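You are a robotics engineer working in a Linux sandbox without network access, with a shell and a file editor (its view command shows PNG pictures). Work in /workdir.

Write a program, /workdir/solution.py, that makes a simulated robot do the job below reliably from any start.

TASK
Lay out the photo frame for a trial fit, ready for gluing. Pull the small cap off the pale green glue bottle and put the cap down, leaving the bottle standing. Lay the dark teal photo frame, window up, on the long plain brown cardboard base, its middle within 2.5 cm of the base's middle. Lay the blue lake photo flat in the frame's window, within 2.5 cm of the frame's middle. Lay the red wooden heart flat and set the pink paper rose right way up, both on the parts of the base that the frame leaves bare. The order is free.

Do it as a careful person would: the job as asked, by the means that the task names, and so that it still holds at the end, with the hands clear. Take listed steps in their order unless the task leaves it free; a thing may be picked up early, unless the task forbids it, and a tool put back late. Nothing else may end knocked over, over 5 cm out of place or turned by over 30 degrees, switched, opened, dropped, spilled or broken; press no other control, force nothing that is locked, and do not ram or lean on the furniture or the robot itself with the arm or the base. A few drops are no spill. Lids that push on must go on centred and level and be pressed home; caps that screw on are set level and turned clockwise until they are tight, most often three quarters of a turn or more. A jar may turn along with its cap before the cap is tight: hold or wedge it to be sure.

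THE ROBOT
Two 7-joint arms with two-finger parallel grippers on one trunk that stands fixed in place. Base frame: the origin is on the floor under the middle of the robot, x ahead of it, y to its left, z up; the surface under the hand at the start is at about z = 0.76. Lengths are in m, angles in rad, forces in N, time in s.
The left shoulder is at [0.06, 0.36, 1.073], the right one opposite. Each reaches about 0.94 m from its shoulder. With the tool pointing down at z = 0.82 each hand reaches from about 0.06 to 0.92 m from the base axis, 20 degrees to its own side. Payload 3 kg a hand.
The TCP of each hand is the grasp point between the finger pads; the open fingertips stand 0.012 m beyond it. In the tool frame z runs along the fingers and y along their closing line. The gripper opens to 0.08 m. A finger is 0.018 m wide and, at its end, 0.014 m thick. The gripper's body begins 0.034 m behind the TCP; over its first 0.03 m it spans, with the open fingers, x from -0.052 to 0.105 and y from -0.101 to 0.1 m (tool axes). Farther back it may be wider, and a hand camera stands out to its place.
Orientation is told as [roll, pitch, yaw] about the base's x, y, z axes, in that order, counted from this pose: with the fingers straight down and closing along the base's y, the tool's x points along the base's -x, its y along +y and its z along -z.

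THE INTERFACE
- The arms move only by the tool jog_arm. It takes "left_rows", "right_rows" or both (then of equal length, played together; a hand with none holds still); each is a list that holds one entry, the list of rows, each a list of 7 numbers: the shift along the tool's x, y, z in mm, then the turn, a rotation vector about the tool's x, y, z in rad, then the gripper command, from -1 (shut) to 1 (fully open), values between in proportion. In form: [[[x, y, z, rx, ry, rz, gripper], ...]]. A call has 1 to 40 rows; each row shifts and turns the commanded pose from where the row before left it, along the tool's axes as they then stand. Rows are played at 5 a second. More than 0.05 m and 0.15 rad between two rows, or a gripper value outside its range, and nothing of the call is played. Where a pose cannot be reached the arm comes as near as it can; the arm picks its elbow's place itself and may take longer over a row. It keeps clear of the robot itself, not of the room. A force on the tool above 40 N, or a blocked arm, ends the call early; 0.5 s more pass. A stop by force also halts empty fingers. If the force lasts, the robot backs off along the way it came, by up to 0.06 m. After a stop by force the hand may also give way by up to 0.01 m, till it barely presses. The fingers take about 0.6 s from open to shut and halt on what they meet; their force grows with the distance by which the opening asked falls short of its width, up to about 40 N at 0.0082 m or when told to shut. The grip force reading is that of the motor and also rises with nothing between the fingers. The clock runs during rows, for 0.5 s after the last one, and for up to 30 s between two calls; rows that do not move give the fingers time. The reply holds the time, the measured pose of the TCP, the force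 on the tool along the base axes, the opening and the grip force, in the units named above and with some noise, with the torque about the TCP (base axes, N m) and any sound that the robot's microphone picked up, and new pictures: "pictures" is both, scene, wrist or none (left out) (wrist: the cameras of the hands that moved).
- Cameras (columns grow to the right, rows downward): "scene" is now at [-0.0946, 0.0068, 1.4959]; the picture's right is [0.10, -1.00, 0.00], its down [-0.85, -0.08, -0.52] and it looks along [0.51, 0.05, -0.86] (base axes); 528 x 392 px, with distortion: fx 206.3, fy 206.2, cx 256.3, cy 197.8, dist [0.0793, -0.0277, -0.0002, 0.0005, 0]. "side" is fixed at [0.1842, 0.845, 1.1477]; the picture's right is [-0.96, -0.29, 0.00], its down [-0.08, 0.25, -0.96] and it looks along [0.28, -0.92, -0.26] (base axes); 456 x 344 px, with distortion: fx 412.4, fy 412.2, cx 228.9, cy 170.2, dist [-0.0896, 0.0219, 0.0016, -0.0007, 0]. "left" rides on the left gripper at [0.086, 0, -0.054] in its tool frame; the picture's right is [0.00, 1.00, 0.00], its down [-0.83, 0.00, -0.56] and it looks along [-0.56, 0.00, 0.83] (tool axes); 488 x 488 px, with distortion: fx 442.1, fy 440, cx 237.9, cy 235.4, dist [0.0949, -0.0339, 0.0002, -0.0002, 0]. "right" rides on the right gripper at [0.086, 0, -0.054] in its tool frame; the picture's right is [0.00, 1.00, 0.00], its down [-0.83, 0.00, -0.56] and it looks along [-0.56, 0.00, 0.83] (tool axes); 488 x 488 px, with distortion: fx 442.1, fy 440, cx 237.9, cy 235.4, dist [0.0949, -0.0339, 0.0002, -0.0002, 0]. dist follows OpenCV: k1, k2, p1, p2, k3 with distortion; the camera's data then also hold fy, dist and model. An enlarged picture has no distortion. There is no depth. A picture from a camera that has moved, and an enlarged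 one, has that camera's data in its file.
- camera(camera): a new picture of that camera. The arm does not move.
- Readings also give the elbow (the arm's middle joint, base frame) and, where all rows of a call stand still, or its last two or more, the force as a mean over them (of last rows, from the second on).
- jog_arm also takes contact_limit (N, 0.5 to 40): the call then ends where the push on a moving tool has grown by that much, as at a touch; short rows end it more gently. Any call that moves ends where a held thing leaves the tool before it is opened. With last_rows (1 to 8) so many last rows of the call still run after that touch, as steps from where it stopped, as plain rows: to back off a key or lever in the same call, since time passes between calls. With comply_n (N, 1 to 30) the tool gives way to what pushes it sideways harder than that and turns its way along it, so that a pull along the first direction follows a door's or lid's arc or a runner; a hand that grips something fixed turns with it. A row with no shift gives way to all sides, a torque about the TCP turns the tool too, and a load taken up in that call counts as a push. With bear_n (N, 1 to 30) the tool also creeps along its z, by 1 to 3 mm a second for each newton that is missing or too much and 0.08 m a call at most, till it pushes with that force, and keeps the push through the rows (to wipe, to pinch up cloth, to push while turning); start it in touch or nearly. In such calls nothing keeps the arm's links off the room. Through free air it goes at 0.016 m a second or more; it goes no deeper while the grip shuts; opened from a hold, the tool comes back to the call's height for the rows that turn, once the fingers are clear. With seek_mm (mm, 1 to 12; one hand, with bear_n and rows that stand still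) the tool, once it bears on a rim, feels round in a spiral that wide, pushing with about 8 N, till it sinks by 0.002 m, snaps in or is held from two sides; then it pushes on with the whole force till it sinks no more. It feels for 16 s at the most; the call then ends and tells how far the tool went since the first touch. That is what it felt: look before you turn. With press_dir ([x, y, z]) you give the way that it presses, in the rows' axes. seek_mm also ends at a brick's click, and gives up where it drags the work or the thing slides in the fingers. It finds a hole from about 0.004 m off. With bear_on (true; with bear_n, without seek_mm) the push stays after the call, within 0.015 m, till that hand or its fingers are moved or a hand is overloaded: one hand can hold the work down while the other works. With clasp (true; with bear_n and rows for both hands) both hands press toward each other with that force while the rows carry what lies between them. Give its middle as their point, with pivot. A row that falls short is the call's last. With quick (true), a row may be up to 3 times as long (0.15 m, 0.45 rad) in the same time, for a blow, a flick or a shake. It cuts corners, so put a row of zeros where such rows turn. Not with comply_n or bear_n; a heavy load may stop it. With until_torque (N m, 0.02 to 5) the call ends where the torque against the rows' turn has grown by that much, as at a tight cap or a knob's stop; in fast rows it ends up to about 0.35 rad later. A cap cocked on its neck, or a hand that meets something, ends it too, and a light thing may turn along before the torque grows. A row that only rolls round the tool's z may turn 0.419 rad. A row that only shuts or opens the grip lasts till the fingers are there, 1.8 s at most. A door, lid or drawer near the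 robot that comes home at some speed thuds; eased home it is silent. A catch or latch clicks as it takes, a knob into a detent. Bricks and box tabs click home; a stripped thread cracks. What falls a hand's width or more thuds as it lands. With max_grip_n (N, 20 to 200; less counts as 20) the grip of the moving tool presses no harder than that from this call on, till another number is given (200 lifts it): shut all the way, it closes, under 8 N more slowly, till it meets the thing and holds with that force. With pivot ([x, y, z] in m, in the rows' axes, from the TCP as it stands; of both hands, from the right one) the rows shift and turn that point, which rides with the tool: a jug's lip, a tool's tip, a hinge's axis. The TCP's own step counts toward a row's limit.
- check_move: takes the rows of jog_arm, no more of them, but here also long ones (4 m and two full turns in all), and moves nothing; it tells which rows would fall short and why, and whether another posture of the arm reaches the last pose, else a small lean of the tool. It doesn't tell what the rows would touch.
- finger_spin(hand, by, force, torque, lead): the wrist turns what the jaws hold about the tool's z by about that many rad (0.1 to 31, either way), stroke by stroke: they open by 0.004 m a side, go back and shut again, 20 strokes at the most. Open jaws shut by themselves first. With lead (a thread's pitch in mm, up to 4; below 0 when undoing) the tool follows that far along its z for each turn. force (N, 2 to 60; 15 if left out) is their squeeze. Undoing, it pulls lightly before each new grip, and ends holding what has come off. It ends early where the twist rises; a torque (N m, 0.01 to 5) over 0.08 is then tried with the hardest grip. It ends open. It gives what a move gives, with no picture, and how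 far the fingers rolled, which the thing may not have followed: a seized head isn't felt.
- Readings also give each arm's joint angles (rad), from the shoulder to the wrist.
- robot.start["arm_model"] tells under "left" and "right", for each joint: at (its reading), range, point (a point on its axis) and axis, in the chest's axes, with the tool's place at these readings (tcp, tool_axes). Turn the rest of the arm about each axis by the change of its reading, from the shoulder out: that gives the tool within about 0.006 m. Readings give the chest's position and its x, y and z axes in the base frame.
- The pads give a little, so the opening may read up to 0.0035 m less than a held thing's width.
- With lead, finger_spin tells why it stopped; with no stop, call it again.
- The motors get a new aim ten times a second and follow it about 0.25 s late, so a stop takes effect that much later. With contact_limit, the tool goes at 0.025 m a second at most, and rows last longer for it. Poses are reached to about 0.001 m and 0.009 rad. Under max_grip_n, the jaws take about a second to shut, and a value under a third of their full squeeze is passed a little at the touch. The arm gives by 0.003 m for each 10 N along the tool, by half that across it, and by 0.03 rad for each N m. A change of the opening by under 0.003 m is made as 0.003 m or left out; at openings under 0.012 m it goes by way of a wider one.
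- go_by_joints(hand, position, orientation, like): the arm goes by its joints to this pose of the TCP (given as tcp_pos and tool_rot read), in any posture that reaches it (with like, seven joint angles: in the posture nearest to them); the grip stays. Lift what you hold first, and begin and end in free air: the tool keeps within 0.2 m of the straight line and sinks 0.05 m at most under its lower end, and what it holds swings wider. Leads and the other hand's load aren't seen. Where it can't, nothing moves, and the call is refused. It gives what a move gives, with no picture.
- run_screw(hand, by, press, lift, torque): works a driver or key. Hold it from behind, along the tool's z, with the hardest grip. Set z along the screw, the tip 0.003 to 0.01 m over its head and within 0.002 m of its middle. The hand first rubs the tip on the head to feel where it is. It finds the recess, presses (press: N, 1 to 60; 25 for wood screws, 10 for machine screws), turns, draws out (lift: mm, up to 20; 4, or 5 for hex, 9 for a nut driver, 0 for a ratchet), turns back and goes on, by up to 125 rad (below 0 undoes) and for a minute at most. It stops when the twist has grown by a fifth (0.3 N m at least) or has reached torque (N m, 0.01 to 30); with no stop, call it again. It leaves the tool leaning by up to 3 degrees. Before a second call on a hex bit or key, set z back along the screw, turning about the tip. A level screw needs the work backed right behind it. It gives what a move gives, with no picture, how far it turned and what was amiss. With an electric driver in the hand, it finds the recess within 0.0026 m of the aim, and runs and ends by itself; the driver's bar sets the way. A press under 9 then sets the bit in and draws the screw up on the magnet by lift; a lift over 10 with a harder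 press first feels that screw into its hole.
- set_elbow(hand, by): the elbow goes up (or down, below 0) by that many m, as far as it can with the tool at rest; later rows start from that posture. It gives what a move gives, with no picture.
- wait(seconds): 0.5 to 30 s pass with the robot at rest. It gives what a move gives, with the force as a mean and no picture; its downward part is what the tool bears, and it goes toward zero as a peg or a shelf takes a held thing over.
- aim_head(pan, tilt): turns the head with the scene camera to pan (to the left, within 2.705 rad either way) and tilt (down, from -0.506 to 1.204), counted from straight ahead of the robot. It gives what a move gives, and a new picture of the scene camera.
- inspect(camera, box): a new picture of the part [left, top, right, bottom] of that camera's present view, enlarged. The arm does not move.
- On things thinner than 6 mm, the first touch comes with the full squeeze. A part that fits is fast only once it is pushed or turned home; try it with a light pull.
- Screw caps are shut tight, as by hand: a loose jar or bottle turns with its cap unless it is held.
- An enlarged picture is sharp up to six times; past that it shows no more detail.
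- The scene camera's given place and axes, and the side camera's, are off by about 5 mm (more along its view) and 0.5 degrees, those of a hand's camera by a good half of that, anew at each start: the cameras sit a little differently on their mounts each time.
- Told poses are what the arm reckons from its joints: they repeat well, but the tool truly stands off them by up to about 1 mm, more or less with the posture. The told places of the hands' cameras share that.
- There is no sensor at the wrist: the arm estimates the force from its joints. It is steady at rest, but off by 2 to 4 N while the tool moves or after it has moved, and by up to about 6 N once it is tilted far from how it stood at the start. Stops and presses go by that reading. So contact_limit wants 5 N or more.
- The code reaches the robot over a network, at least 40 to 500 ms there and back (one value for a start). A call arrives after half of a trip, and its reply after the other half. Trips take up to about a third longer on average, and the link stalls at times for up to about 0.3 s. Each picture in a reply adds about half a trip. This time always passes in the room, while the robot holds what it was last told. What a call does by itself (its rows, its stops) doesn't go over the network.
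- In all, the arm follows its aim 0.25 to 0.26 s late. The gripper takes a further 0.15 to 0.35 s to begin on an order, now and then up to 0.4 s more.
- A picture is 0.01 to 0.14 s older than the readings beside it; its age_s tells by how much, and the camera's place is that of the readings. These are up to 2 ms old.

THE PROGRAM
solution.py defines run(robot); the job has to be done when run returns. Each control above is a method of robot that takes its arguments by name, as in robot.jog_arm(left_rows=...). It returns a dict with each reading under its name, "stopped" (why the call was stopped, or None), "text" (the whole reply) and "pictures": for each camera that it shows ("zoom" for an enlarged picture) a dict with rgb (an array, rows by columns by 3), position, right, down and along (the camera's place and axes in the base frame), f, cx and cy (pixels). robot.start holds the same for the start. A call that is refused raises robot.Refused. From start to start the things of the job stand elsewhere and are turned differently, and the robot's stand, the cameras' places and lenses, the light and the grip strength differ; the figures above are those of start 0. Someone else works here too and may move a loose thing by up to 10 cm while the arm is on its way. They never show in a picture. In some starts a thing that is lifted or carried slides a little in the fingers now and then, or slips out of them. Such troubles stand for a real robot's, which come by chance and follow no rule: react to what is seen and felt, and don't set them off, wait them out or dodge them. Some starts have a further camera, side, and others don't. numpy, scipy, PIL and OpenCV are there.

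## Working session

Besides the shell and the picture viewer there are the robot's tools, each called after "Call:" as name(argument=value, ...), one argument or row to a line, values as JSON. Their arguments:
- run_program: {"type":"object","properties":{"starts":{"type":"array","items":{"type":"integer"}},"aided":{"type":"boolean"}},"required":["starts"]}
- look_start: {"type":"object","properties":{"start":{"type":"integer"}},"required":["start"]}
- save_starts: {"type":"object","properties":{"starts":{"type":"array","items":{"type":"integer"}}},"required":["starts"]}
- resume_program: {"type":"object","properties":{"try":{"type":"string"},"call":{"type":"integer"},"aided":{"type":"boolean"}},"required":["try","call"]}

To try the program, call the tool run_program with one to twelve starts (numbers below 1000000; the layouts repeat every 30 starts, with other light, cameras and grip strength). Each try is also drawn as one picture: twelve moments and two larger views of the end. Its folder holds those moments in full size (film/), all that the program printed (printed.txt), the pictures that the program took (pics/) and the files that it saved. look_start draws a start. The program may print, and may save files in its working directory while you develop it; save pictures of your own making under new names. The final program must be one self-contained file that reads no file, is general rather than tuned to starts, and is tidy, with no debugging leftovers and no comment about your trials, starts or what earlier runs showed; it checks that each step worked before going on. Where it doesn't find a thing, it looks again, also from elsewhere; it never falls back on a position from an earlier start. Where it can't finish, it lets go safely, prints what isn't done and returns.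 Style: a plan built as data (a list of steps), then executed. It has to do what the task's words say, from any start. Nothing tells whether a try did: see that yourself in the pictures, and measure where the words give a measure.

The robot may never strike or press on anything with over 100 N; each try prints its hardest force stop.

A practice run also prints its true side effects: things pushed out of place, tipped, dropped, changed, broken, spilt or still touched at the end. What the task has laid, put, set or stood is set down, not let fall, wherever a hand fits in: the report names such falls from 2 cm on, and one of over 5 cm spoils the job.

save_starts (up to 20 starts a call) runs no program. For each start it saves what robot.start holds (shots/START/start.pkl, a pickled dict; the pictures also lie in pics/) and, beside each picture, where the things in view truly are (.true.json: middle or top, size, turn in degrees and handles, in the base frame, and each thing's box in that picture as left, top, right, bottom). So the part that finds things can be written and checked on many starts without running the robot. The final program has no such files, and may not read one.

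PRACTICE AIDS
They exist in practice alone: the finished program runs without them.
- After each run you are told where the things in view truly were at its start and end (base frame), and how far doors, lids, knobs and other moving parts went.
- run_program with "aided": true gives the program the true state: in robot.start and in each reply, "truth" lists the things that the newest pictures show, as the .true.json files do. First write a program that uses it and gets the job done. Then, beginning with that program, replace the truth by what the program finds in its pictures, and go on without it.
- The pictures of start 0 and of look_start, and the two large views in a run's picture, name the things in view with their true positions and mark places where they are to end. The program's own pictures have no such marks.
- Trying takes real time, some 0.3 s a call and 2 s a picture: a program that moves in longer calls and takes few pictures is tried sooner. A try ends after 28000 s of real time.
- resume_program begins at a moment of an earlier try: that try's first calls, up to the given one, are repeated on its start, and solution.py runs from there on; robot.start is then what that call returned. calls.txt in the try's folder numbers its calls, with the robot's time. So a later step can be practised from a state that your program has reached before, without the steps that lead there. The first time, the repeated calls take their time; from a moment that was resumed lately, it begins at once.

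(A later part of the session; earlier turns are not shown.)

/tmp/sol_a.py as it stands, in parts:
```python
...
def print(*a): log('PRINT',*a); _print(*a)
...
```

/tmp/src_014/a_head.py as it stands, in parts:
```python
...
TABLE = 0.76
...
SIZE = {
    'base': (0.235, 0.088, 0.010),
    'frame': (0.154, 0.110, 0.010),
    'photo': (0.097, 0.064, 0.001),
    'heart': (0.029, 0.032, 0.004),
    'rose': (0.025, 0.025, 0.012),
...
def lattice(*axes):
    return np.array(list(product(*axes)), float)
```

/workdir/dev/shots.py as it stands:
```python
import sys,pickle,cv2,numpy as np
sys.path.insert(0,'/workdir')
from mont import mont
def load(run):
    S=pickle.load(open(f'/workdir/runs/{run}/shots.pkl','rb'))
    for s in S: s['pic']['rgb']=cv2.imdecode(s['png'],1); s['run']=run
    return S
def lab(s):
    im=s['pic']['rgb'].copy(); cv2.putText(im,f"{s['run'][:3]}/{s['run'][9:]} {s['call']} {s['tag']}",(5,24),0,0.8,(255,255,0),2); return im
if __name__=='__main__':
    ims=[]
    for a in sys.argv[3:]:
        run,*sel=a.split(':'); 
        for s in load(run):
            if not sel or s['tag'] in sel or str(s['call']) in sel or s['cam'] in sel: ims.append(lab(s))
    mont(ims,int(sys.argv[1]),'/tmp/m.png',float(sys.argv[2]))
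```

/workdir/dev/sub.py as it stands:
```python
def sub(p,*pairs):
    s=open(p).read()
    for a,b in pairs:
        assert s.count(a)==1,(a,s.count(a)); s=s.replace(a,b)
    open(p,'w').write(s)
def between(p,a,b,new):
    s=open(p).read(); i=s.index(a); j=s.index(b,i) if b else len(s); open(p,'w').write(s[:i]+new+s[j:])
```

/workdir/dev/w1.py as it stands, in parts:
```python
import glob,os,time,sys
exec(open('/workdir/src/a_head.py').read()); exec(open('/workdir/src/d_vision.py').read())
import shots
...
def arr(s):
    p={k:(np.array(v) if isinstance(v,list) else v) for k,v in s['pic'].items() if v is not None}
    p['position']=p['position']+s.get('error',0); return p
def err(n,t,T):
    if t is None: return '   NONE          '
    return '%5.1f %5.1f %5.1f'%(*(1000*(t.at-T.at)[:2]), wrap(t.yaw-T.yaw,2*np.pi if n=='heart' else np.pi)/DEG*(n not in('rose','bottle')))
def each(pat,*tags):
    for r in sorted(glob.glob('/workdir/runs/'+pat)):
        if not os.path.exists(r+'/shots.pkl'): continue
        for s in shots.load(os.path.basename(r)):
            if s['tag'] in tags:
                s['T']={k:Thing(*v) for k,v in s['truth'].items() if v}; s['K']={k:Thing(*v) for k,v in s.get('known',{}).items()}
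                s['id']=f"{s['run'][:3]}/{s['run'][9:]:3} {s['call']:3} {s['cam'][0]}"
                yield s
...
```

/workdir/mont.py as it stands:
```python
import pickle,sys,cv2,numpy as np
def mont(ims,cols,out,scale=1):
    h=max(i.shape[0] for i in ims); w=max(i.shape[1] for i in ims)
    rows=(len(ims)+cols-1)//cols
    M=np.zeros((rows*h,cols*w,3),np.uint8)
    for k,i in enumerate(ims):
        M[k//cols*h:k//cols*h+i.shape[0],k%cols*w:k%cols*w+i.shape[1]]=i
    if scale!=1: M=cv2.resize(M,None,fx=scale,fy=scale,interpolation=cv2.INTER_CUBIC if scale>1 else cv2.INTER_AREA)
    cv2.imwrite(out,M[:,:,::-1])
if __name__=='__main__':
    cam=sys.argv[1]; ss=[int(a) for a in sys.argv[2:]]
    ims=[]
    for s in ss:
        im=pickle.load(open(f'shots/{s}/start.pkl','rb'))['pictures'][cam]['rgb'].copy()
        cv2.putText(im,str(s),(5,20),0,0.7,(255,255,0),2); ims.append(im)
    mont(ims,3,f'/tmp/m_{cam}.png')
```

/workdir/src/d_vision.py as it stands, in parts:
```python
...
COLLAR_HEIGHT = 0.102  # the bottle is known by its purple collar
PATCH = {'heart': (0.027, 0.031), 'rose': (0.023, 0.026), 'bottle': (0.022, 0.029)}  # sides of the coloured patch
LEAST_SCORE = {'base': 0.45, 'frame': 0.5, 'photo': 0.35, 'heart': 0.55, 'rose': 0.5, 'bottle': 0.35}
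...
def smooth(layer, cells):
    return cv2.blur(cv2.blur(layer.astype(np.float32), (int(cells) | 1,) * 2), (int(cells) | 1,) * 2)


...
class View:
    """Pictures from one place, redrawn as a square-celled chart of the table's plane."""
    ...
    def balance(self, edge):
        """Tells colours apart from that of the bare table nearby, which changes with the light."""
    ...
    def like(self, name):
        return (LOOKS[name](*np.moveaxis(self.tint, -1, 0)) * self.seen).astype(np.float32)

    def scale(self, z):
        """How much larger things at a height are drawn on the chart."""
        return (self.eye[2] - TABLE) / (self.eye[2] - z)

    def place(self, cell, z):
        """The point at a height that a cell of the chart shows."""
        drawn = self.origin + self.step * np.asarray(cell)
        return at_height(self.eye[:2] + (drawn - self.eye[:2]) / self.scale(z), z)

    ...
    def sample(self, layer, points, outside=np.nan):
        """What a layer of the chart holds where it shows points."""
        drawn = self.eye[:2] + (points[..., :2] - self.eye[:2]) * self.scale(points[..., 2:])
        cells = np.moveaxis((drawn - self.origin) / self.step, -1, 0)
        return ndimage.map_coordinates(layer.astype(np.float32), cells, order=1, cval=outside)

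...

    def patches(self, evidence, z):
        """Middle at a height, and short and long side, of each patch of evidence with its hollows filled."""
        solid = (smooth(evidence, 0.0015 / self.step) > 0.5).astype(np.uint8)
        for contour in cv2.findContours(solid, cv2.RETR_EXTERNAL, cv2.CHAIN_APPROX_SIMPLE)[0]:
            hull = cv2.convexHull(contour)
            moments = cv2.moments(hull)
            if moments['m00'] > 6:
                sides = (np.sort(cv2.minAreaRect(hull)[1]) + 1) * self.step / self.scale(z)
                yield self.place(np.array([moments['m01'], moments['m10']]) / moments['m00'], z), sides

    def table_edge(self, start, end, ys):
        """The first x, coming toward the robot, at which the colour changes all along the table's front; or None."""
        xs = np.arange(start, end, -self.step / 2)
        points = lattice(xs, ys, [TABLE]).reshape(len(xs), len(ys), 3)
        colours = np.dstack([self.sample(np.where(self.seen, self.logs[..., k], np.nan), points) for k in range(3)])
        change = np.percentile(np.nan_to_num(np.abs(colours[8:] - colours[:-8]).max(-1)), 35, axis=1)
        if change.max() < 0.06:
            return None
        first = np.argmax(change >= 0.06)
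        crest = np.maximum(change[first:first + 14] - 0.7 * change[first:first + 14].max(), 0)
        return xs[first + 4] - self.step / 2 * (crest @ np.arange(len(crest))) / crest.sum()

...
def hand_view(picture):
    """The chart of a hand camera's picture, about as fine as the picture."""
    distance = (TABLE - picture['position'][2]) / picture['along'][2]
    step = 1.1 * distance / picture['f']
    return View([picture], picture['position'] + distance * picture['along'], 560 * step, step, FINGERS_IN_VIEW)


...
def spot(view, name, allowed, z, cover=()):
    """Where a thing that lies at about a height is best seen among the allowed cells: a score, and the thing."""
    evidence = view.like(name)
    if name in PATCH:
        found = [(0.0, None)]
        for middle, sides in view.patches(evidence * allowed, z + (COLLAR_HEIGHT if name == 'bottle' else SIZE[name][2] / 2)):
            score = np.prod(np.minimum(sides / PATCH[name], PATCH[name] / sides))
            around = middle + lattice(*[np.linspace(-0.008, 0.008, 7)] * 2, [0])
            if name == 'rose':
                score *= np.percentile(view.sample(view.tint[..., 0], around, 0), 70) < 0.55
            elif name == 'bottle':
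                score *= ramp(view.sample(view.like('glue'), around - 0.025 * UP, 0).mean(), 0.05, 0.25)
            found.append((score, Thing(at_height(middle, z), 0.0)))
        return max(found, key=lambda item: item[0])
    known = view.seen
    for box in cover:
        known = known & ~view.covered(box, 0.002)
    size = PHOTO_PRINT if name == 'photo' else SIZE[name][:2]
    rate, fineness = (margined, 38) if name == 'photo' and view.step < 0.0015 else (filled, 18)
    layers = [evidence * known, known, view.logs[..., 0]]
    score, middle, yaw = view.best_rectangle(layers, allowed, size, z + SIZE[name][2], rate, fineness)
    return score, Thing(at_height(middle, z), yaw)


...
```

View /tmp/m.png

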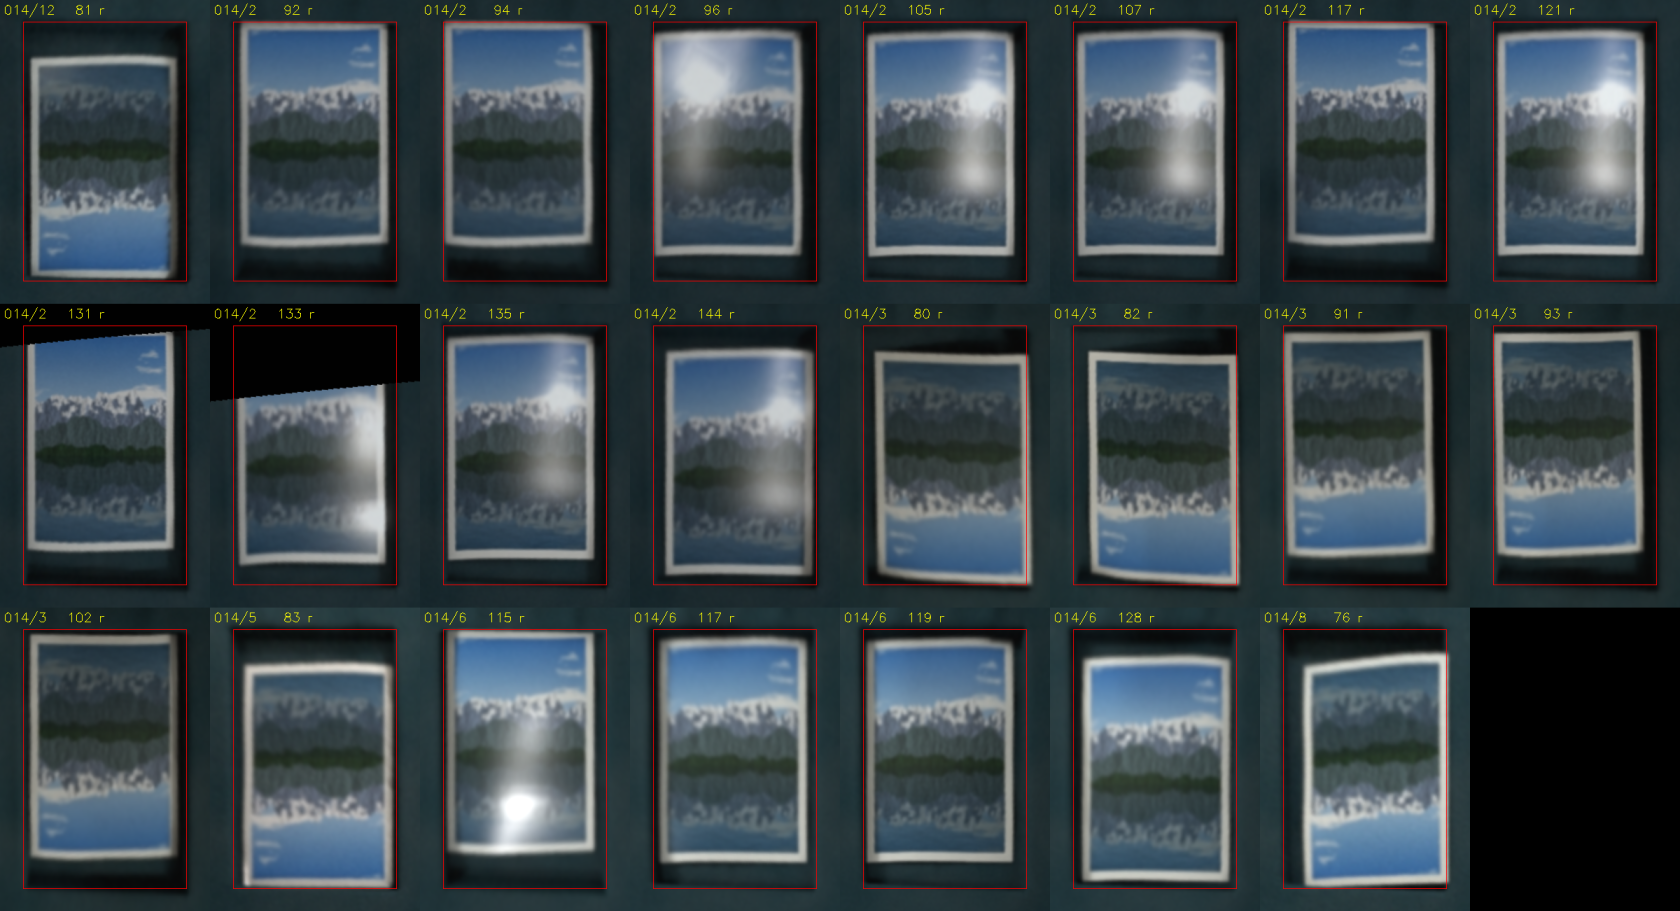

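```bash
cd /workdir && sed -n '/STEP stand the bottle/,/see 191/p' runs/014_start2/log.txt | cut -c1-250; grep -B3 'STEP stand the bottle' runs/014_start2/log.txt | cut -c1-200;  grep '^  17[01] ' runs/014_start2/log.txt; for s in 3 5 6 8 12; do echo == $s; sed -n '/STEP stand the bottle/,/see /p' runs/014_start$s/log.txt | cut -c1-200; done; cd dev; python3 shots.py 6 0.55 014_start2:181:191:193:195:16:18:20:27 014_start3:bottle 014_start8:bottle
```

```text
STEP stand the bottle back in its place 172
  173 t=390.7 jog l n=39 p=[0.8615, 0.0388, 0.8434] F=[1.4, 1.1, -1.8] op=0.038 
  174 t=391.9 jog l n=1 p=[0.8617, 0.0383, 0.8426] F=[2.3, 2.5, 4.1] op=0.038 
  175 t=393.8 jog l n=12 p=[0.8615, 0.0381, 0.8427] F=[2.3, 1.3, -0.4] op=0.038 stopped in row 5 (left hand): the force on the tool changed by as much as was asked; the commanded pose now lies on the row's line, as far along as the tool got
  176 t=395.1 jog l n=2 p=[0.8609, 0.0382, 0.8451] F=[1.7, 2.1, -1.5] op=0.038 
  177 t=397.5 jog l n=14 p=[0.8615, 0.0377, 0.8427] F=[1.9, 1.9, -0.1] op=0.038 stopped in row 7 (left hand): the force on the tool changed by as much as was asked; the commanded pose now lies on the row's line, as far along as the tool got
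  178 t=398.6 jog l n=1 p=[0.8607, 0.0381, 0.8434] F=[1.9, 1.9, -1.3] op=0.038 
  179 t=400.3 jog l n=2 p=[0.8607, 0.038, 0.8435] F=[1.9, 2.1, -0.3] op=0.0796 
  180 t=402.5 jog l n=7 p=[0.8119, 0.1009, 0.852] F=[2.2, 0.6, -1.1] op=0.0796 
 see 181 bottle 0.34 NONE
PRINT Trying to stand the bottle back in its place: the bottle does not show where it was stood.
  182 t=406.5 jog l n=12 p=[0.7746, 0.1472, 0.9692] F=[2.7, 1.3, -1.6] op=0.0796 
  183 t=409.8 jog r n=12 p=[0.4195, -0.4492, 1.1506] F=[0.7, -0.3, -1.1] op=0.0801 
  184 t=414.3 jog l n=18 p=[0.4188, 0.4478, 1.1492] F=[-0.8, -0.5, -0.7] op=0.0796 
 survey bottle 0.49 [0.8492 0.0449 0.76  ] 0.0 err [7.2 3.9 0. ] -0.0
  190 t=423.8 jog l n=22 p=[0.7244, 0.027, 0.9574] F=[0.6, 1.0, -1.9] op=0.0796 
 see 191 bottle 0.78 [0.8475 0.0413 0.76  ] 0.0 err [5.5 0.3 0. ] -0.0
 see 172 base 0.66 [ 0.6455 -0.1935  0.76  ] 97.0 err [0.5 0.5 0. ] 0.0
 see 172 heart 0.93 [ 0.6336 -0.1054  0.77  ] 312.0 err [2.6 1.6 0. ] 0.0
 see 172 rose 0.77 [ 0.6579 -0.2771  0.77  ] 0.0 err [1.9 0.9 0. ] 0.0
STEP stand the bottle back in its place 172
  170 t=378.6 jog r n=4 p=[0.6567, -0.279, 0.8339] F=[0.0, -0.5, -0.5] op=0.039 
  171 t=381.0 jog r n=5 p=[0.6487, -0.3114, 1.0079] F=[-1.4, -0.5, -0.3] op=0.0801 
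== 3
STEP stand the bottle back in its place 128
  129 t=285.4 jog l n=18 p=[0.6604, 0.1951, 0.8412] F=[0.6, -1.1, 1.3] op=0.0377 
  130 t=286.4 jog l n=1 p=[0.66, 0.1963, 0.8394] F=[0.3, -0.6, 2.9] op=0.0377 
  131 t=289.1 jog l n=9 p=[0.66, 0.1958, 0.8288] F=[1.1, -0.2, 2.2] op=0.0377 
  132 t=291.2 jog l n=2 p=[0.6603, 0.1953, 0.829] F=[0.3, -1.7, 1.9] op=0.0796 
  133 t=293.5 jog l n=7 p=[0.6056, 0.2523, 0.838] F=[0.7, -1.0, 2.7] op=0.0796 
 see 134 bottle 0.35 NONE
== 5
STEP stand the bottle back in its place 108
  109 t=227.8 jog l n=23 p=[0.6844, 0.1629, 0.8417] F=[0.7, -1.6, -0.1] op=0.0377 
  110 t=228.6 jog l n=1 p=[0.6863, 0.1616, 0.8387] F=[0.1, -1.4, -0.4] op=0.0377 
  111 t=230.8 jog l n=8 p=[0.686, 0.1627, 0.8294] F=[-0.1, -2.2, 1.4] op=0.0377 
  112 t=232.2 jog l n=2 p=[0.6861, 0.1628, 0.8293] F=[-0.2, -2.1, 2.0] op=0.08 
  113 t=234.2 jog l n=7 p=[0.6321, 0.2208, 0.8383] F=[-0.1, -1.6, 1.9] op=0.08 
 see 114 bottle 0.36 [0.6951 0.1524 0.76  ] 0.0 err [ 7.1 -8.6  0. ] -0.0
== 6
STEP stand the bottle back in its place 142
  143 t=268.5 jog l n=26 p=[0.7604, 0.3078, 0.8414] F=[0.6, 0.2, 0.3] op=0.0377 
  144 t=269.2 jog l n=1 p=[0.76, 0.3075, 0.8392] F=[1.4, 0.5, 1.6] op=0.0377 
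  145 t=271.6 jog l n=9 p=[0.7604, 0.3076, 0.8296] F=[1.7, -0.2, 2.0] op=0.0377 
  146 t=273.0 jog l n=2 p=[0.7605, 0.3075, 0.8298] F=[1.9, 0.0, 1.7] op=0.08 
  147 t=275.1 jog l n=7 p=[0.6947, 0.3519, 0.8379] F=[1.4, 0.3, 1.8] op=0.08 
 see 148 bottle 0.42 [0.7704 0.3033 0.76  ] 0.0 err [10.4 -6.7  0. ] -0.0
== 8
STEP stand the bottle back in its place 103
  104 t=210.2 jog l n=29 p=[0.7792, 0.1731, 0.8424] F=[0.9, 2.4, -3.5] op=0.0376 
  105 t=211.0 jog l n=1 p=[0.7801, 0.1741, 0.8396] F=[0.7, 1.7, -2.9] op=0.0376 
  106 t=213.3 jog l n=9 p=[0.7792, 0.1739, 0.8293] F=[1.2, 0.9, 0.7] op=0.0376 
  107 t=214.9 jog l n=2 p=[0.7793, 0.1738, 0.8285] F=[1.9, 1.3, -1.0] op=0.0799 
  108 t=216.9 jog l n=7 p=[0.7219, 0.2289, 0.8372] F=[1.9, 0.0, -0.4] op=0.0799 
 see 109 bottle 0.38 [0.7879 0.1646 0.76  ] 0.0 err [ 5.9 -7.4  0. ] 0.0
== 12
STEP stand the bottle back in its place 110
  111 t=271.7 jog l n=39 p=[0.8371, 0.0105, 0.8394] F=[2.7, 2.3, -3.3] op=0.0378 
  112 t=272.8 jog l n=1 p=[0.8369, 0.0103, 0.8395] F=[3.3, 3.2, -3.2] op=0.0378 
  113 t=275.4 jog l n=9 p=[0.8371, 0.0104, 0.8299] F=[3.5, 3.8, -1.5] op=0.0378 
  114 t=277.1 jog l n=2 p=[0.8371, 0.0104, 0.8296] F=[4.0, 3.1, -2.4] op=0.0801 
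  115 t=279.4 jog l n=7 p=[0.7903, 0.0743, 0.8374] F=[4.0, 2.5, -3.7] op=0.0801 
 see 116 bottle 0.41 [0.8414 0.0021 0.76  ] 0.0 err [ 1.4 -3.9  0. ] 0.0
```

View /tmp/m.png

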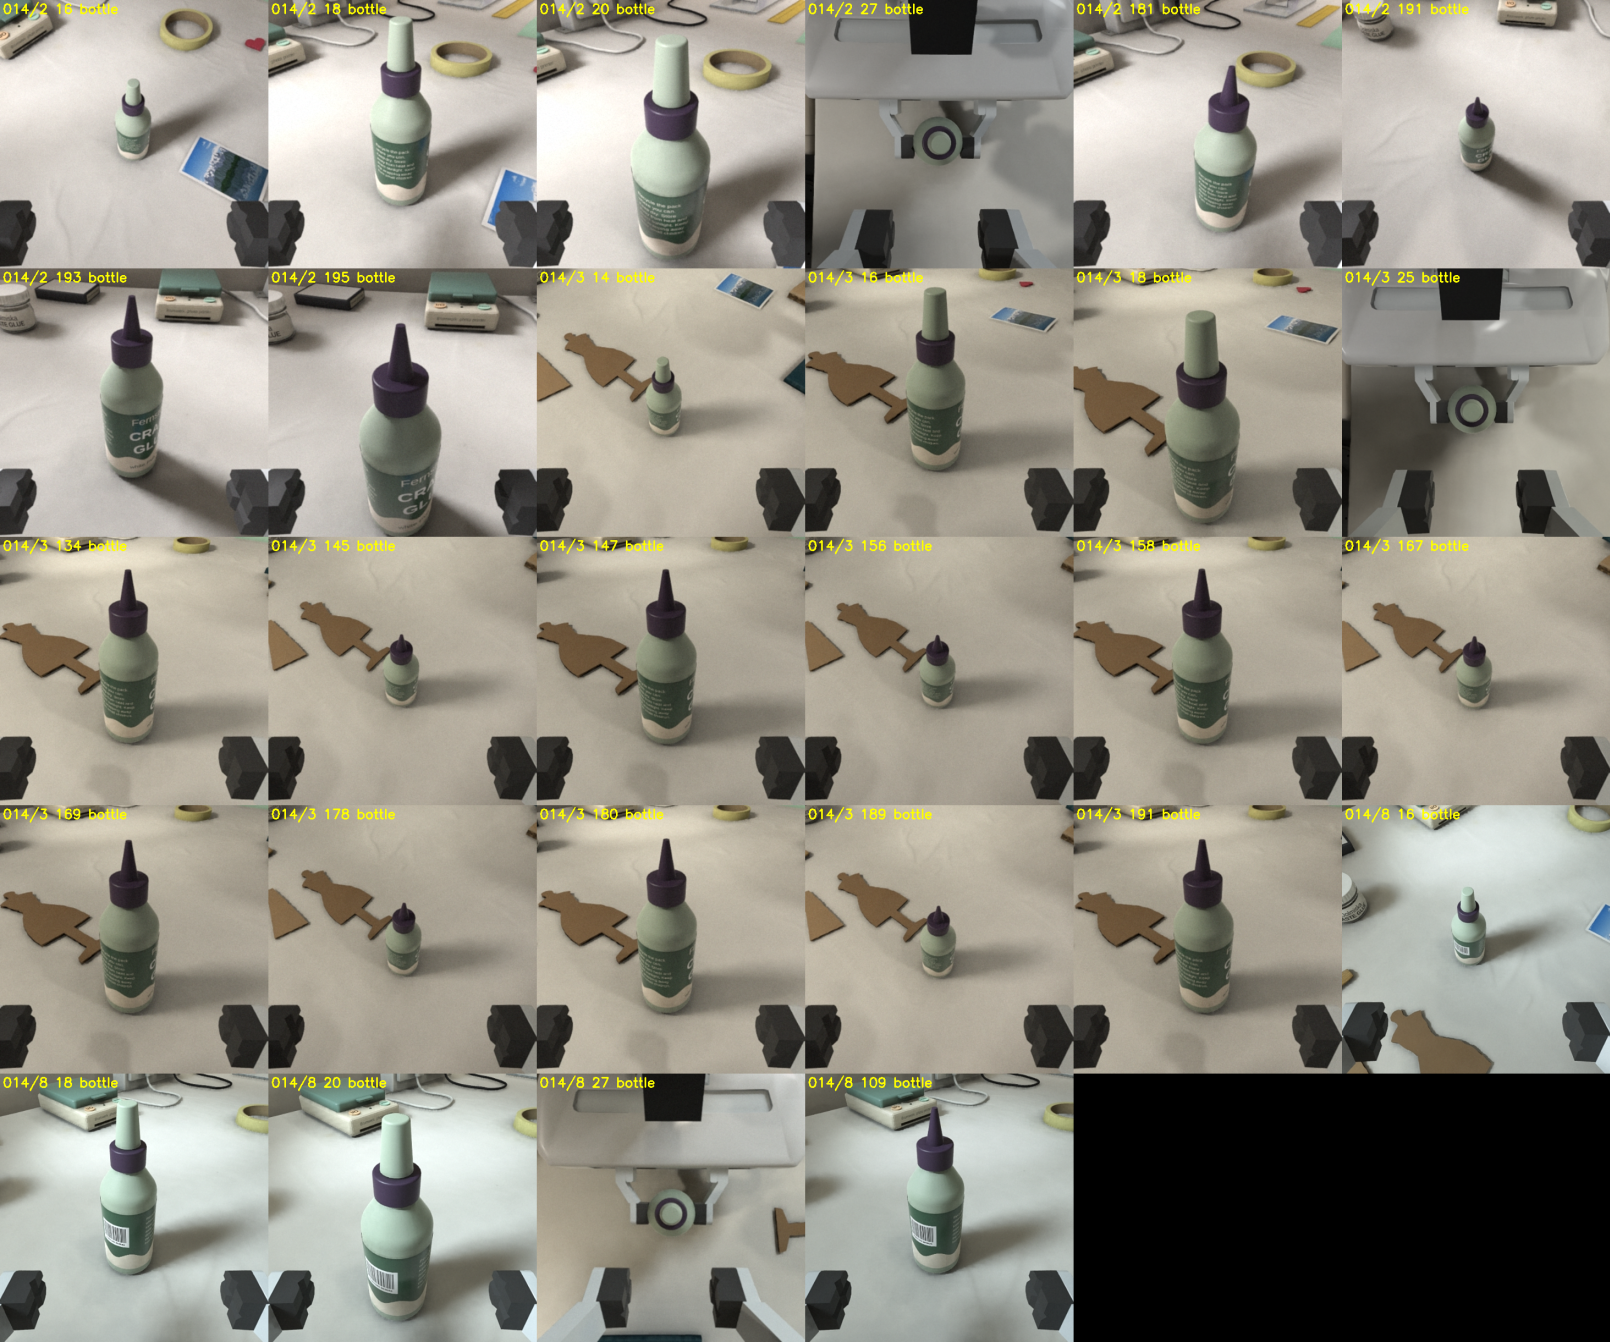

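```bash
cd /workdir && ls runs/014_start2 runs/014_start2/film; grep -E '^  (1[5-9]|2[0-9]|3[0-6]) ' runs/014_start2/log.txt | cut -c1-150; sed -n '170,182p' runs/014_start2/calls.txt | cut -c1-200; python3 - <<'EOF'
import sys; sys.path.insert(0,'/workdir/dev')
import shots,numpy as np
for s in shots.load('014_start2'):
    if s['call'] in (20,27,39,69,92,146,159,172,181,191): print(s['call'],s['truth']['bottle'],s['truth']['cap'])
EOF
```

```text
runs/014_start2:
calls.txt
film
film.png
log.txt
pics
printed.txt
shots.pkl
solution.py

runs/014_start2/film:
00_0s.png
01_27s.png
02_65s.png
03_88s.png
04_116s.png
05_146s.png
06_203s.png
07_251s.png
08_302s.png
09_373s.png
10_464s.png
11_540s.png
  15 t=34.2 jog l n=18 p=[0.7795, 0.1418, 0.9545] F=[0.6, 1.3, -1.2] op=0.0801 
  17 t=37.7 jog l n=9 p=[0.8113, 0.1007, 0.8387] F=[1.4, 1.3, -0.4] op=0.0801 
  19 t=39.8 jog l n=3 p=[0.8362, 0.0694, 0.8322] F=[1.5, 1.8, -1.1] op=0.0801 
  21 t=43.4 jog l n=10 p=[0.8613, 0.0376, 0.8297] F=[2.1, 2.4, -0.9] op=0.0801 
  22 t=46.9 jog l n=4 p=[0.8611, 0.0377, 0.8295] F=[2.0, 2.5, -0.8] op=0.0377 
  23 t=55.8 jog l n=40 p=[0.5024, 0.3014, 0.8424] F=[1.2, 0.0, -1.8] op=0.0377 
  24 t=56.9 jog l n=1 p=[0.5037, 0.2993, 0.8383] F=[1.1, 0.4, -1.9] op=0.0377 
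  25 t=59.4 jog l n=8 p=[0.5025, 0.3005, 0.8301] F=[0.4, 0.8, -2.0] op=0.0377 
  26 t=65.0 jog r n=23 p=[0.5013, 0.2657, 0.9352] F=[2.9, -1.6, 0.9] op=0.0348 
  28 t=67.4 jog r n=4 p=[0.5046, 0.2834, 0.9109] F=[1.7, -1.0, 0.2] op=0.0348 
  29 t=70.5 jog r n=11 p=[0.5049, 0.3019, 0.8859] F=[1.8, -1.5, 1.6] op=0.0348 
  30 t=73.4 jog r n=4 p=[0.504, 0.3019, 0.8856] F=[-0.2, -1.3, 0.7] op=0.0127 
  31 t=76.2 jog r n=10 p=[0.5055, 0.3003, 0.9138] F=[1.9, -1.1, -1.8] op=0.0127 
  32 t=78.3 jog r n=5 p=[0.4522, 0.2702, 0.9137] F=[2.2, -0.5, 0.4] op=0.0127 
  33 t=80.4 jog r n=6 p=[0.4527, 0.2723, 0.7972] F=[1.8, -1.7, -0.1] op=0.0127 
  34 t=81.7 jog r n=2 p=[0.453, 0.2705, 0.788] F=[1.4, -0.1, 0.3] op=0.0127 
  35 t=84.6 jog r n=10 p=[0.4528, 0.2705, 0.7767] F=[2.2, -0.4, -0.6] op=0.0127 
  36 t=86.3 jog r n=2 p=[0.453, 0.2705, 0.7767] F=[2.3, -0.2, -0.4] op=0.0286 
170 378.6 s jog_arm
171 381.0 s jog_arm
172 381.4 s camera
173 390.7 s jog_arm
174 391.9 s jog_arm
175 393.8 s jog_arm
176 395.1 s jog_arm
177 397.5 s jog_arm
178 398.6 s jog_arm
179 400.3 s jog_arm
180 402.5 s jog_arm
181 402.9 s camera
182 406.5 s jog_arm
20 (array([0.859, 0.038, 0.76 ]), 1.064650843716541) (array([0.859, 0.038, 0.869]), 1.064650843716541)
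27 (array([0.502, 0.302, 0.76 ]), 0.4014257279586958) (array([0.503, 0.301, 0.869]), 0.4014257279586958)
39 (array([0.503, 0.302, 0.76 ]), 0.4014257279586958) (array([0.453, 0.27 , 0.76 ]), 0.4014257279586958)
69 (array([0.503, 0.302, 0.76 ]), 0.4014257279586958) (array([0.453, 0.27 , 0.76 ]), 0.4014257279586958)
92 (array([0.503, 0.302, 0.76 ]), 0.4014257279586958) (array([0.453, 0.27 , 0.76 ]), 0.4014257279586958)
146 (array([0.503, 0.302, 0.76 ]), 0.4014257279586958) (array([0.453, 0.27 , 0.76 ]), 0.4014257279586958)
159 (array([0.503, 0.302, 0.76 ]), 0.4014257279586958) (array([0.453, 0.27 , 0.76 ]), 0.4014257279586958)
172 (array([0.503, 0.302, 0.76 ]), 0.4014257279586958) (array([0.453, 0.27 , 0.76 ]), 0.4014257279586958)
181 (array([0.842, 0.041, 0.76 ]), 0.9948376736367679) (array([0.453, 0.27 , 0.76 ]), 0.4014257279586958)
191 (array([0.842, 0.041, 0.76 ]), 0.9948376736367679) (array([0.453, 0.27 , 0.76 ]), 0.4014257279586958)
```

```bash
cd /workdir && cat > /tmp/ed.py <<'EOF'
import sys; sys.path.insert(0,'/workdir/dev')
from sub import *
V='/workdir/src/d_vision.py'
between(V,'    def patches(self','    def table_edge','''    def patches(self, evidence, z, thinnest):
        """Middle at a height, and short and long side, of each patch of evidence, without its hollows and thin spurs."""
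        def depth(mask):
            return ndimage.distance_transform_edt(mask) * self.step / self.scale(z)

        solid = smooth(evidence, 0.0015 / self.step) > 0.5
        if thinnest and solid.any():
            core = depth(depth(~solid) < 0.008) > 0.008 + thinnest / 2
            solid = core.any() & (depth(~core) <= thinnest / 2)
        for contour in cv2.findContours(solid.astype(np.uint8), cv2.RETR_EXTERNAL, cv2.CHAIN_APPROX_SIMPLE)[0]:
            hull = cv2.convexHull(contour)
            moments = cv2.moments(hull)
            if moments['m00'] > 6:
                sides = (np.sort(cv2.minAreaRect(hull)[1]) + 1) * self.step / self.scale(z)
                yield self.place(np.array([moments['m01'], moments['m10']]) / moments['m00'], z), sides

''')
sub(V,("""        for middle, sides in view.patches(evidence * allowed, z + (COLLAR_HEIGHT if name == 'bottle' else SIZE[name][2] / 2)):
""","""        height, thinnest = (COLLAR_HEIGHT, NOZZLE_WIDTH) if name == 'bottle' else (SIZE[name][2] / 2, 0)
        for middle, sides in view.patches(evidence * allowed, z + height, thinnest):
            view.sides = sides
"""),
("""PATCH = {""","""NOZZLE_WIDTH = 0.012
PATCH = {"""))
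EOF
python3 /tmp/ed.py; cat > dev/w2.py <<'EOF'
import sys; sys.path.insert(0,'/workdir/dev')
import w1
from w1 import *
for s in each('01[24]*','bottle','survey'):
    T=s['T']
    if s['cam']=='scene': Z=[]; continue
    if s['cam']=='zoom':
        Z.append(arr(s))
        if len(Z)<4: continue
        v=View(Z,[0.7,0],1.25,0.002).balance(s.get('edge',0.3))
    else: v=hand_view(arr(s)).balance(s.get('edge',0.3))
    o=s['id']+(' capped  ' if T['cap'].at[2]>0.8 else ' uncapped')+' eye %.2f'%v.eye[2]
    for w1.NOZZLE_WIDTH in (0,0.010,0.012,0.014):
        sc,th=spot(v,'bottle',v.seen,TABLE); o+=f" | {sc:.2f} {err('bottle',th,T['bottle'])[:11]}"
    if th: o+=' purple %.2f'%v.sample(v.like('bottle'),th.at+lattice([-0.001,0.001],[-0.001,0.001],[0.112,0.116]),0).mean()
    print(o)
EOF
cd dev; python3 w2.py | awk '!(/uncapped/ && /014\/(2|3) / && $2>200)' | cut -c1-150
```

```text
012/1    12 l capped   eye 0.96 | 0.83   0.0  -0.5 | 0.73  -3.5   4.0 | 0.71  -3.7   4.3 | 0.69  -3.8   4.4 purple 0.00
012/1    20 r capped   eye 1.03 | 0.76   4.0  -0.6 | 0.00    NONE     | 0.00    NONE     | 0.00    NONE    
012/17   12 l capped   eye 0.96 | 0.81  -4.1  -3.1 | 0.74  -8.1   1.5 | 0.72  -8.4   1.7 | 0.70  -8.6   1.9 purple 0.00
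012/17   22 r capped   eye 1.03 | 0.78   1.0  -2.4 | 0.00    NONE     | 0.00    NONE     | 0.00    NONE    
012/19   12 l capped   eye 0.96 | 0.81  -0.3  -1.0 | 0.74  -3.8   4.2 | 0.71  -4.0   4.6 | 0.68  -4.1   4.9 purple 0.00
012/19   21 r capped   eye 1.03 | 0.71   1.3   2.1 | 0.68   1.3   2.1 | 0.69   1.3   2.1 | 0.66   1.3   2.1 purple 0.00
012/22   13 l capped   eye 0.96 | 0.88  -3.5   5.1 | 0.67  -7.5   9.1 | 0.65  -7.9   9.4 | 0.64  -8.0   9.5 purple 0.00
012/22   21 r capped   eye 1.03 | 0.71  -0.3  -0.5 | 0.00    NONE     | 0.00    NONE     | 0.00    NONE    
012/23   14 l capped   eye 0.96 | 0.71   5.5  -2.3 | 0.86   0.6   1.5 | 0.84   0.3   1.7 | 0.80   0.0   1.9 purple 0.00
012/23   23 r capped   eye 1.03 | 0.75  -1.9   0.7 | 0.00    NONE     | 0.00    NONE     | 0.00    NONE    
012/4    14 l capped   eye 0.96 | 0.80   0.7   1.7 | 0.72  -2.9   6.1 | 0.71  -3.2   6.5 | 0.67  -3.3   6.7 purple 0.00
012/4    21 r capped   eye 1.03 | 0.76   0.8   0.2 | 0.00    NONE     | 0.00    NONE     | 0.00    NONE    
014/12    7 z capped   eye 1.51 | 0.56   0.0  -3.5 | 0.34  -0.8  -3.6 | 0.34  -0.8  -3.6 | 0.48  -0.8  -3.6 purple 0.00
014/12   14 l capped   eye 1.06 | 0.77  -4.1   3.5 | 0.32  -8.0   8.3 | 0.00    NONE     | 0.00    NONE    
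014/12   16 l capped   eye 0.93 | 0.74  -5.1   4.9 | 0.85  -8.4   8.8 | 0.82  -8.6   9.1 | 0.81  -8.8   9.3 purple 0.00
014/12   18 l capped   eye 0.92 | 0.87  -4.3   4.0 | 0.63  -8.0   8.6 | 0.61  -8.3   8.9 | 0.59  -8.5   9.1 purple 0.00
014/12   26 r capped   eye 1.02 | 0.76  -0.4  -1.3 | 0.00    NONE     | 0.00    NONE     | 0.00    NONE    
014/12  116 l uncapped eye 0.93 | 0.41   1.4  -3.9 | 0.59  -2.8   1.8 | 0.62  -3.0   2.2 | 0.63  -3.1   2.5 purple 1.00
014/2     7 z capped   eye 1.51 | 0.82  -6.5   2.8 | 0.42  -9.2   2.6 | 0.42  -9.3   2.6 | 0.59  -9.0   2.4 purple 0.00
014/2    16 l capped   eye 1.06 | 0.81   1.5   0.0 | 0.34  -2.7   4.7 | 0.00    NONE     | 0.00    NONE    
014/2    18 l capped   eye 0.93 | 0.66   3.1  -2.0 | 0.98  -0.6   2.4 | 0.96  -0.8   2.8 | 0.93  -1.0   3.1 purple 0.00
014/2    20 l capped   eye 0.92 | 0.75   2.5  -1.3 | 0.72  -1.7   4.3 | 0.68  -1.9   4.7 | 0.66  -2.1   5.0 purple 0.00
014/2    27 r capped   eye 1.03 | 0.76   2.7  -1.2 | 0.00    NONE     | 0.00    NONE     | 0.00    NONE    
014/2   102 z uncapped eye 1.51 | 0.68   2.6   1.0 | 0.85   0.6  -0.3 | 0.85   0.5  -0.2 | 0.92   0.2  -0.7 purple 1.00
014/2   115 z uncapped eye 1.51 | 0.68   2.6   1.0 | 0.85   0.6  -0.3 | 0.85   0.5  -0.2 | 0.92   0.2  -0.7 purple 1.00
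014/2   129 z uncapped eye 1.51 | 0.65   3.3   1.6 | 0.84   1.4   0.2 | 0.93   1.2   0.3 | 0.92   1.2   0.3 purple 1.00
014/2   181 l uncapped eye 0.94 | 0.34   9.7 -13.4 | 0.62   4.0  -3.8 | 0.64   3.9  -3.6 | 0.65   3.8  -3.4 purple 1.00
014/2   189 z uncapped eye 1.51 | 0.49   7.2   3.9 | 0.66   3.1   3.9 | 0.66   2.9   3.9 | 0.75   2.6   3.8 purple 1.00
014/2   191 l uncapped eye 1.06 | 0.78   5.5   0.3 | 0.94   4.3   0.1 | 0.94   4.3   0.1 | 0.94   4.3   0.1 purple 1.00
014/2   193 l uncapped eye 0.93 | 0.54   8.5   0.9 | 0.54   8.7   0.9 | 0.54   8.7   0.9 | 0.54   8.3   0.8 purple 0.50
014/2   195 l uncapped eye 0.92 | 0.00    NONE     | 0.60   7.5   0.7 | 0.63   6.9   0.6 | 0.63   6.5   0.5 purple 0.99
014/3     7 z capped   eye 1.51 | 0.68 -12.1   0.4 | 0.38 -14.2   0.1 | 0.34 -14.4  -0.4 | 0.36 -14.4  -0.4 purple 0.00
014/3    14 l capped   eye 1.06 | 0.81  -0.6   1.9 | 0.27  -5.5   6.6 | 0.00    NONE     | 0.00    NONE    
014/3    16 l capped   eye 0.93 | 0.73  -0.5   1.8 | 0.88  -4.7   5.9 | 0.84  -4.9   6.2 | 0.84  -5.1   6.4 purple 0.00
014/3    18 l capped   eye 0.93 | 0.85   0.4   1.0 | 0.64  -4.3   5.5 | 0.61  -4.6   5.8 | 0.59  -4.8   6.0 purple 0.00
014/3    25 r capped   eye 1.03 | 0.76  -1.0  -1.8 | 0.00    NONE     | 0.00    NONE     | 0.00    NONE    
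014/3   134 l uncapped eye 0.93 | 0.35   9.5  -8.7 | 0.58   1.7  -0.9 | 0.61   1.4  -0.6 | 0.63   1.3  -0.4 purple 1.00
014/3   143 z uncapped eye 1.51 | 0.58   6.5  -2.4 | 0.76   4.2  -2.9 | 0.81   3.8  -3.1 | 0.84   4.1  -3.0 purple 0.99
014/3   145 l uncapped eye 1.06 | 0.82   1.4  -0.6 | 0.95   0.7   0.1 | 0.96   0.6   0.2 | 0.99   0.5   0.2 purple 1.00
014/3   147 l uncapped eye 0.93 | 0.34   9.7  -8.9 | 0.59   1.6  -0.7 | 0.61   1.3  -0.4 | 0.63   1.1  -0.2 purple 1.00
014/3   154 z uncapped eye 1.51 | 0.58   6.6  -2.4 | 0.76   4.3  -2.9 | 0.81   3.8  -3.1 | 0.84   4.1  -3.1 purple 0.99
014/3   156 l uncapped eye 1.06 | 0.80   1.4  -0.5 | 0.92   0.7   0.3 | 0.94   0.7   0.3 | 0.95   0.6   0.4 purple 1.00
014/3   158 l uncapped eye 0.93 | 0.35   9.6  -8.7 | 0.60   1.6  -0.6 | 0.63   1.3  -0.3 | 0.64   1.1  -0.2 purple 1.00
014/3   165 z uncapped eye 1.51 | 0.60   6.9  -2.4 | 0.81   4.9  -2.8 | 0.85   4.4  -2.9 | 0.84   4.1  -3.1 purple 0.99
014/3   167 l uncapped eye 1.06 | 0.82   1.3  -0.4 | 0.96   0.7   0.2 | 0.95   0.6   0.3 | 0.95   0.4   0.5 purple 1.00
014/3   169 l uncapped eye 0.93 | 0.34  10.1  -9.4 | 0.60   1.5  -0.7 | 0.61   1.2  -0.4 | 0.63   0.9  -0.2 purple 1.00
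014/3   176 z uncapped eye 1.51 | 0.58   6.9  -2.4 | 0.76   4.3  -2.9 | 0.81   3.8  -3.1 | 0.84   4.1  -3.1 purple 0.99
014/3   178 l uncapped eye 1.06 | 0.81   1.5  -0.6 | 0.78   0.7   0.2 | 0.76   0.8   0.2 | 0.98   0.8   0.2 purple 1.00
014/3   180 l uncapped eye 0.93 | 0.34   9.8  -8.9 | 0.58   1.6  -0.7 | 0.62   1.2  -0.3 | 0.62   1.0  -0.2 purple 1.00
014/3   187 z uncapped eye 1.51 | 0.60   6.9  -2.4 | 0.81   4.9  -2.8 | 0.85   4.4  -2.9 | 0.84   4.1  -3.1 purple 0.99
014/3   189 l uncapped eye 1.06 | 0.83   1.2  -0.6 | 0.76   0.6   0.1 | 0.96   0.5   0.1 | 0.98   0.5   0.2 purple 1.00
014/3   191 l uncapped eye 0.93 | 0.34  10.3  -9.4 | 0.59   1.8  -0.9 | 0.61   1.5  -0.6 | 0.63   1.4  -0.5 purple 1.00
014/5     7 z capped   eye 1.51 | 0.73 -18.5   1.0 | 0.30 -21.4  -0.0 | 0.30 -21.3  -0.1 | 0.31 -21.3  -0.1 purple 0.00
014/5    16 l capped   eye 1.06 | 0.79  -1.6   2.2 | 0.28  -6.3   6.6 | 0.00    NONE     | 0.00    NONE    
014/5    18 l capped   eye 0.93 | 0.71  -1.5   1.1 | 0.93  -5.5   5.5 | 0.88  -5.8   5.8 | 0.89  -5.9   5.9 purple 0.00
014/5    20 l capped   eye 0.92 | 0.82  -1.1   0.9 | 0.68  -5.6   5.8 | 0.64  -5.9   6.1 | 0.61  -6.1   6.3 purple 0.00
014/5    28 r capped   eye 1.03 | 0.76  -0.0  -0.7 | 0.00    NONE     | 0.00    NONE     | 0.00    NONE    
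014/5   114 l uncapped eye 0.93 | 0.36   7.1  -8.6 | 0.58   0.7  -1.7 | 0.59   0.4  -1.3 | 0.62   0.2  -1.1 purple 1.00
014/6     7 z capped   eye 1.51 | 0.82   5.2   5.0 | 0.42   2.4   4.3 | 0.38   2.0   4.5 | 0.42   1.7   3.4 purple 0.00
014/6    20 l capped   eye 1.06 | 0.82   1.2  -1.4 | 0.30  -4.3   2.6 | 0.00    NONE     | 0.00    NONE    
014/6    22 l capped   eye 0.93 | 0.71   2.9  -2.2 | 0.92  -1.8   0.9 | 0.90  -2.1   1.1 | 0.89  -2.3   1.2 purple 0.00
014/6    24 l capped   eye 0.92 | 0.79   4.0  -2.9 | 0.70  -1.8   0.9 | 0.67  -2.1   1.1 | 0.64  -2.4   1.3 purple 0.00
014/6    33 r capped   eye 1.03 | 0.76   1.5  -1.4 | 0.00    NONE     | 0.00    NONE     | 0.00    NONE    
014/6   148 l uncapped eye 0.93 | 0.42  10.4  -6.7 | 0.54   6.6  -4.1 | 0.56   6.1  -3.8 | 0.57   5.9  -3.7 purple 1.00
014/8     7 z capped   eye 1.51 | 0.67 -15.2  -0.6 | 0.38 -16.9  -1.2 | 0.38 -16.9  -1.3 | 0.45 -16.1  -1.3 purple 0.00
014/8    16 l capped   eye 1.06 | 0.77  -3.8   0.7 | 0.31  -8.0   4.8 | 0.00    NONE     | 0.00    NONE    
014/8    18 l capped   eye 0.93 | 0.80  -4.4   3.5 | 0.76  -7.7   6.1 | 0.71  -8.0   6.4 | 0.72  -8.2   6.5 purple 0.00
014/8    20 l capped   eye 0.92 | 0.96  -1.8   0.5 | 0.58  -5.7   3.7 | 0.55  -6.0   3.9 | 0.53  -6.2   4.0 purple 0.00
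014/8    27 r capped   eye 1.03 | 0.76  -0.2  -1.2 | 0.00    NONE     | 0.00    NONE     | 0.00    NONE    
014/8   109 l uncapped eye 0.93 | 0.38   5.9  -7.4 | 0.63  -1.9   0.2 | 0.65  -2.1   0.4 | 0.66  -2.2   0.5 purple 1.00
```

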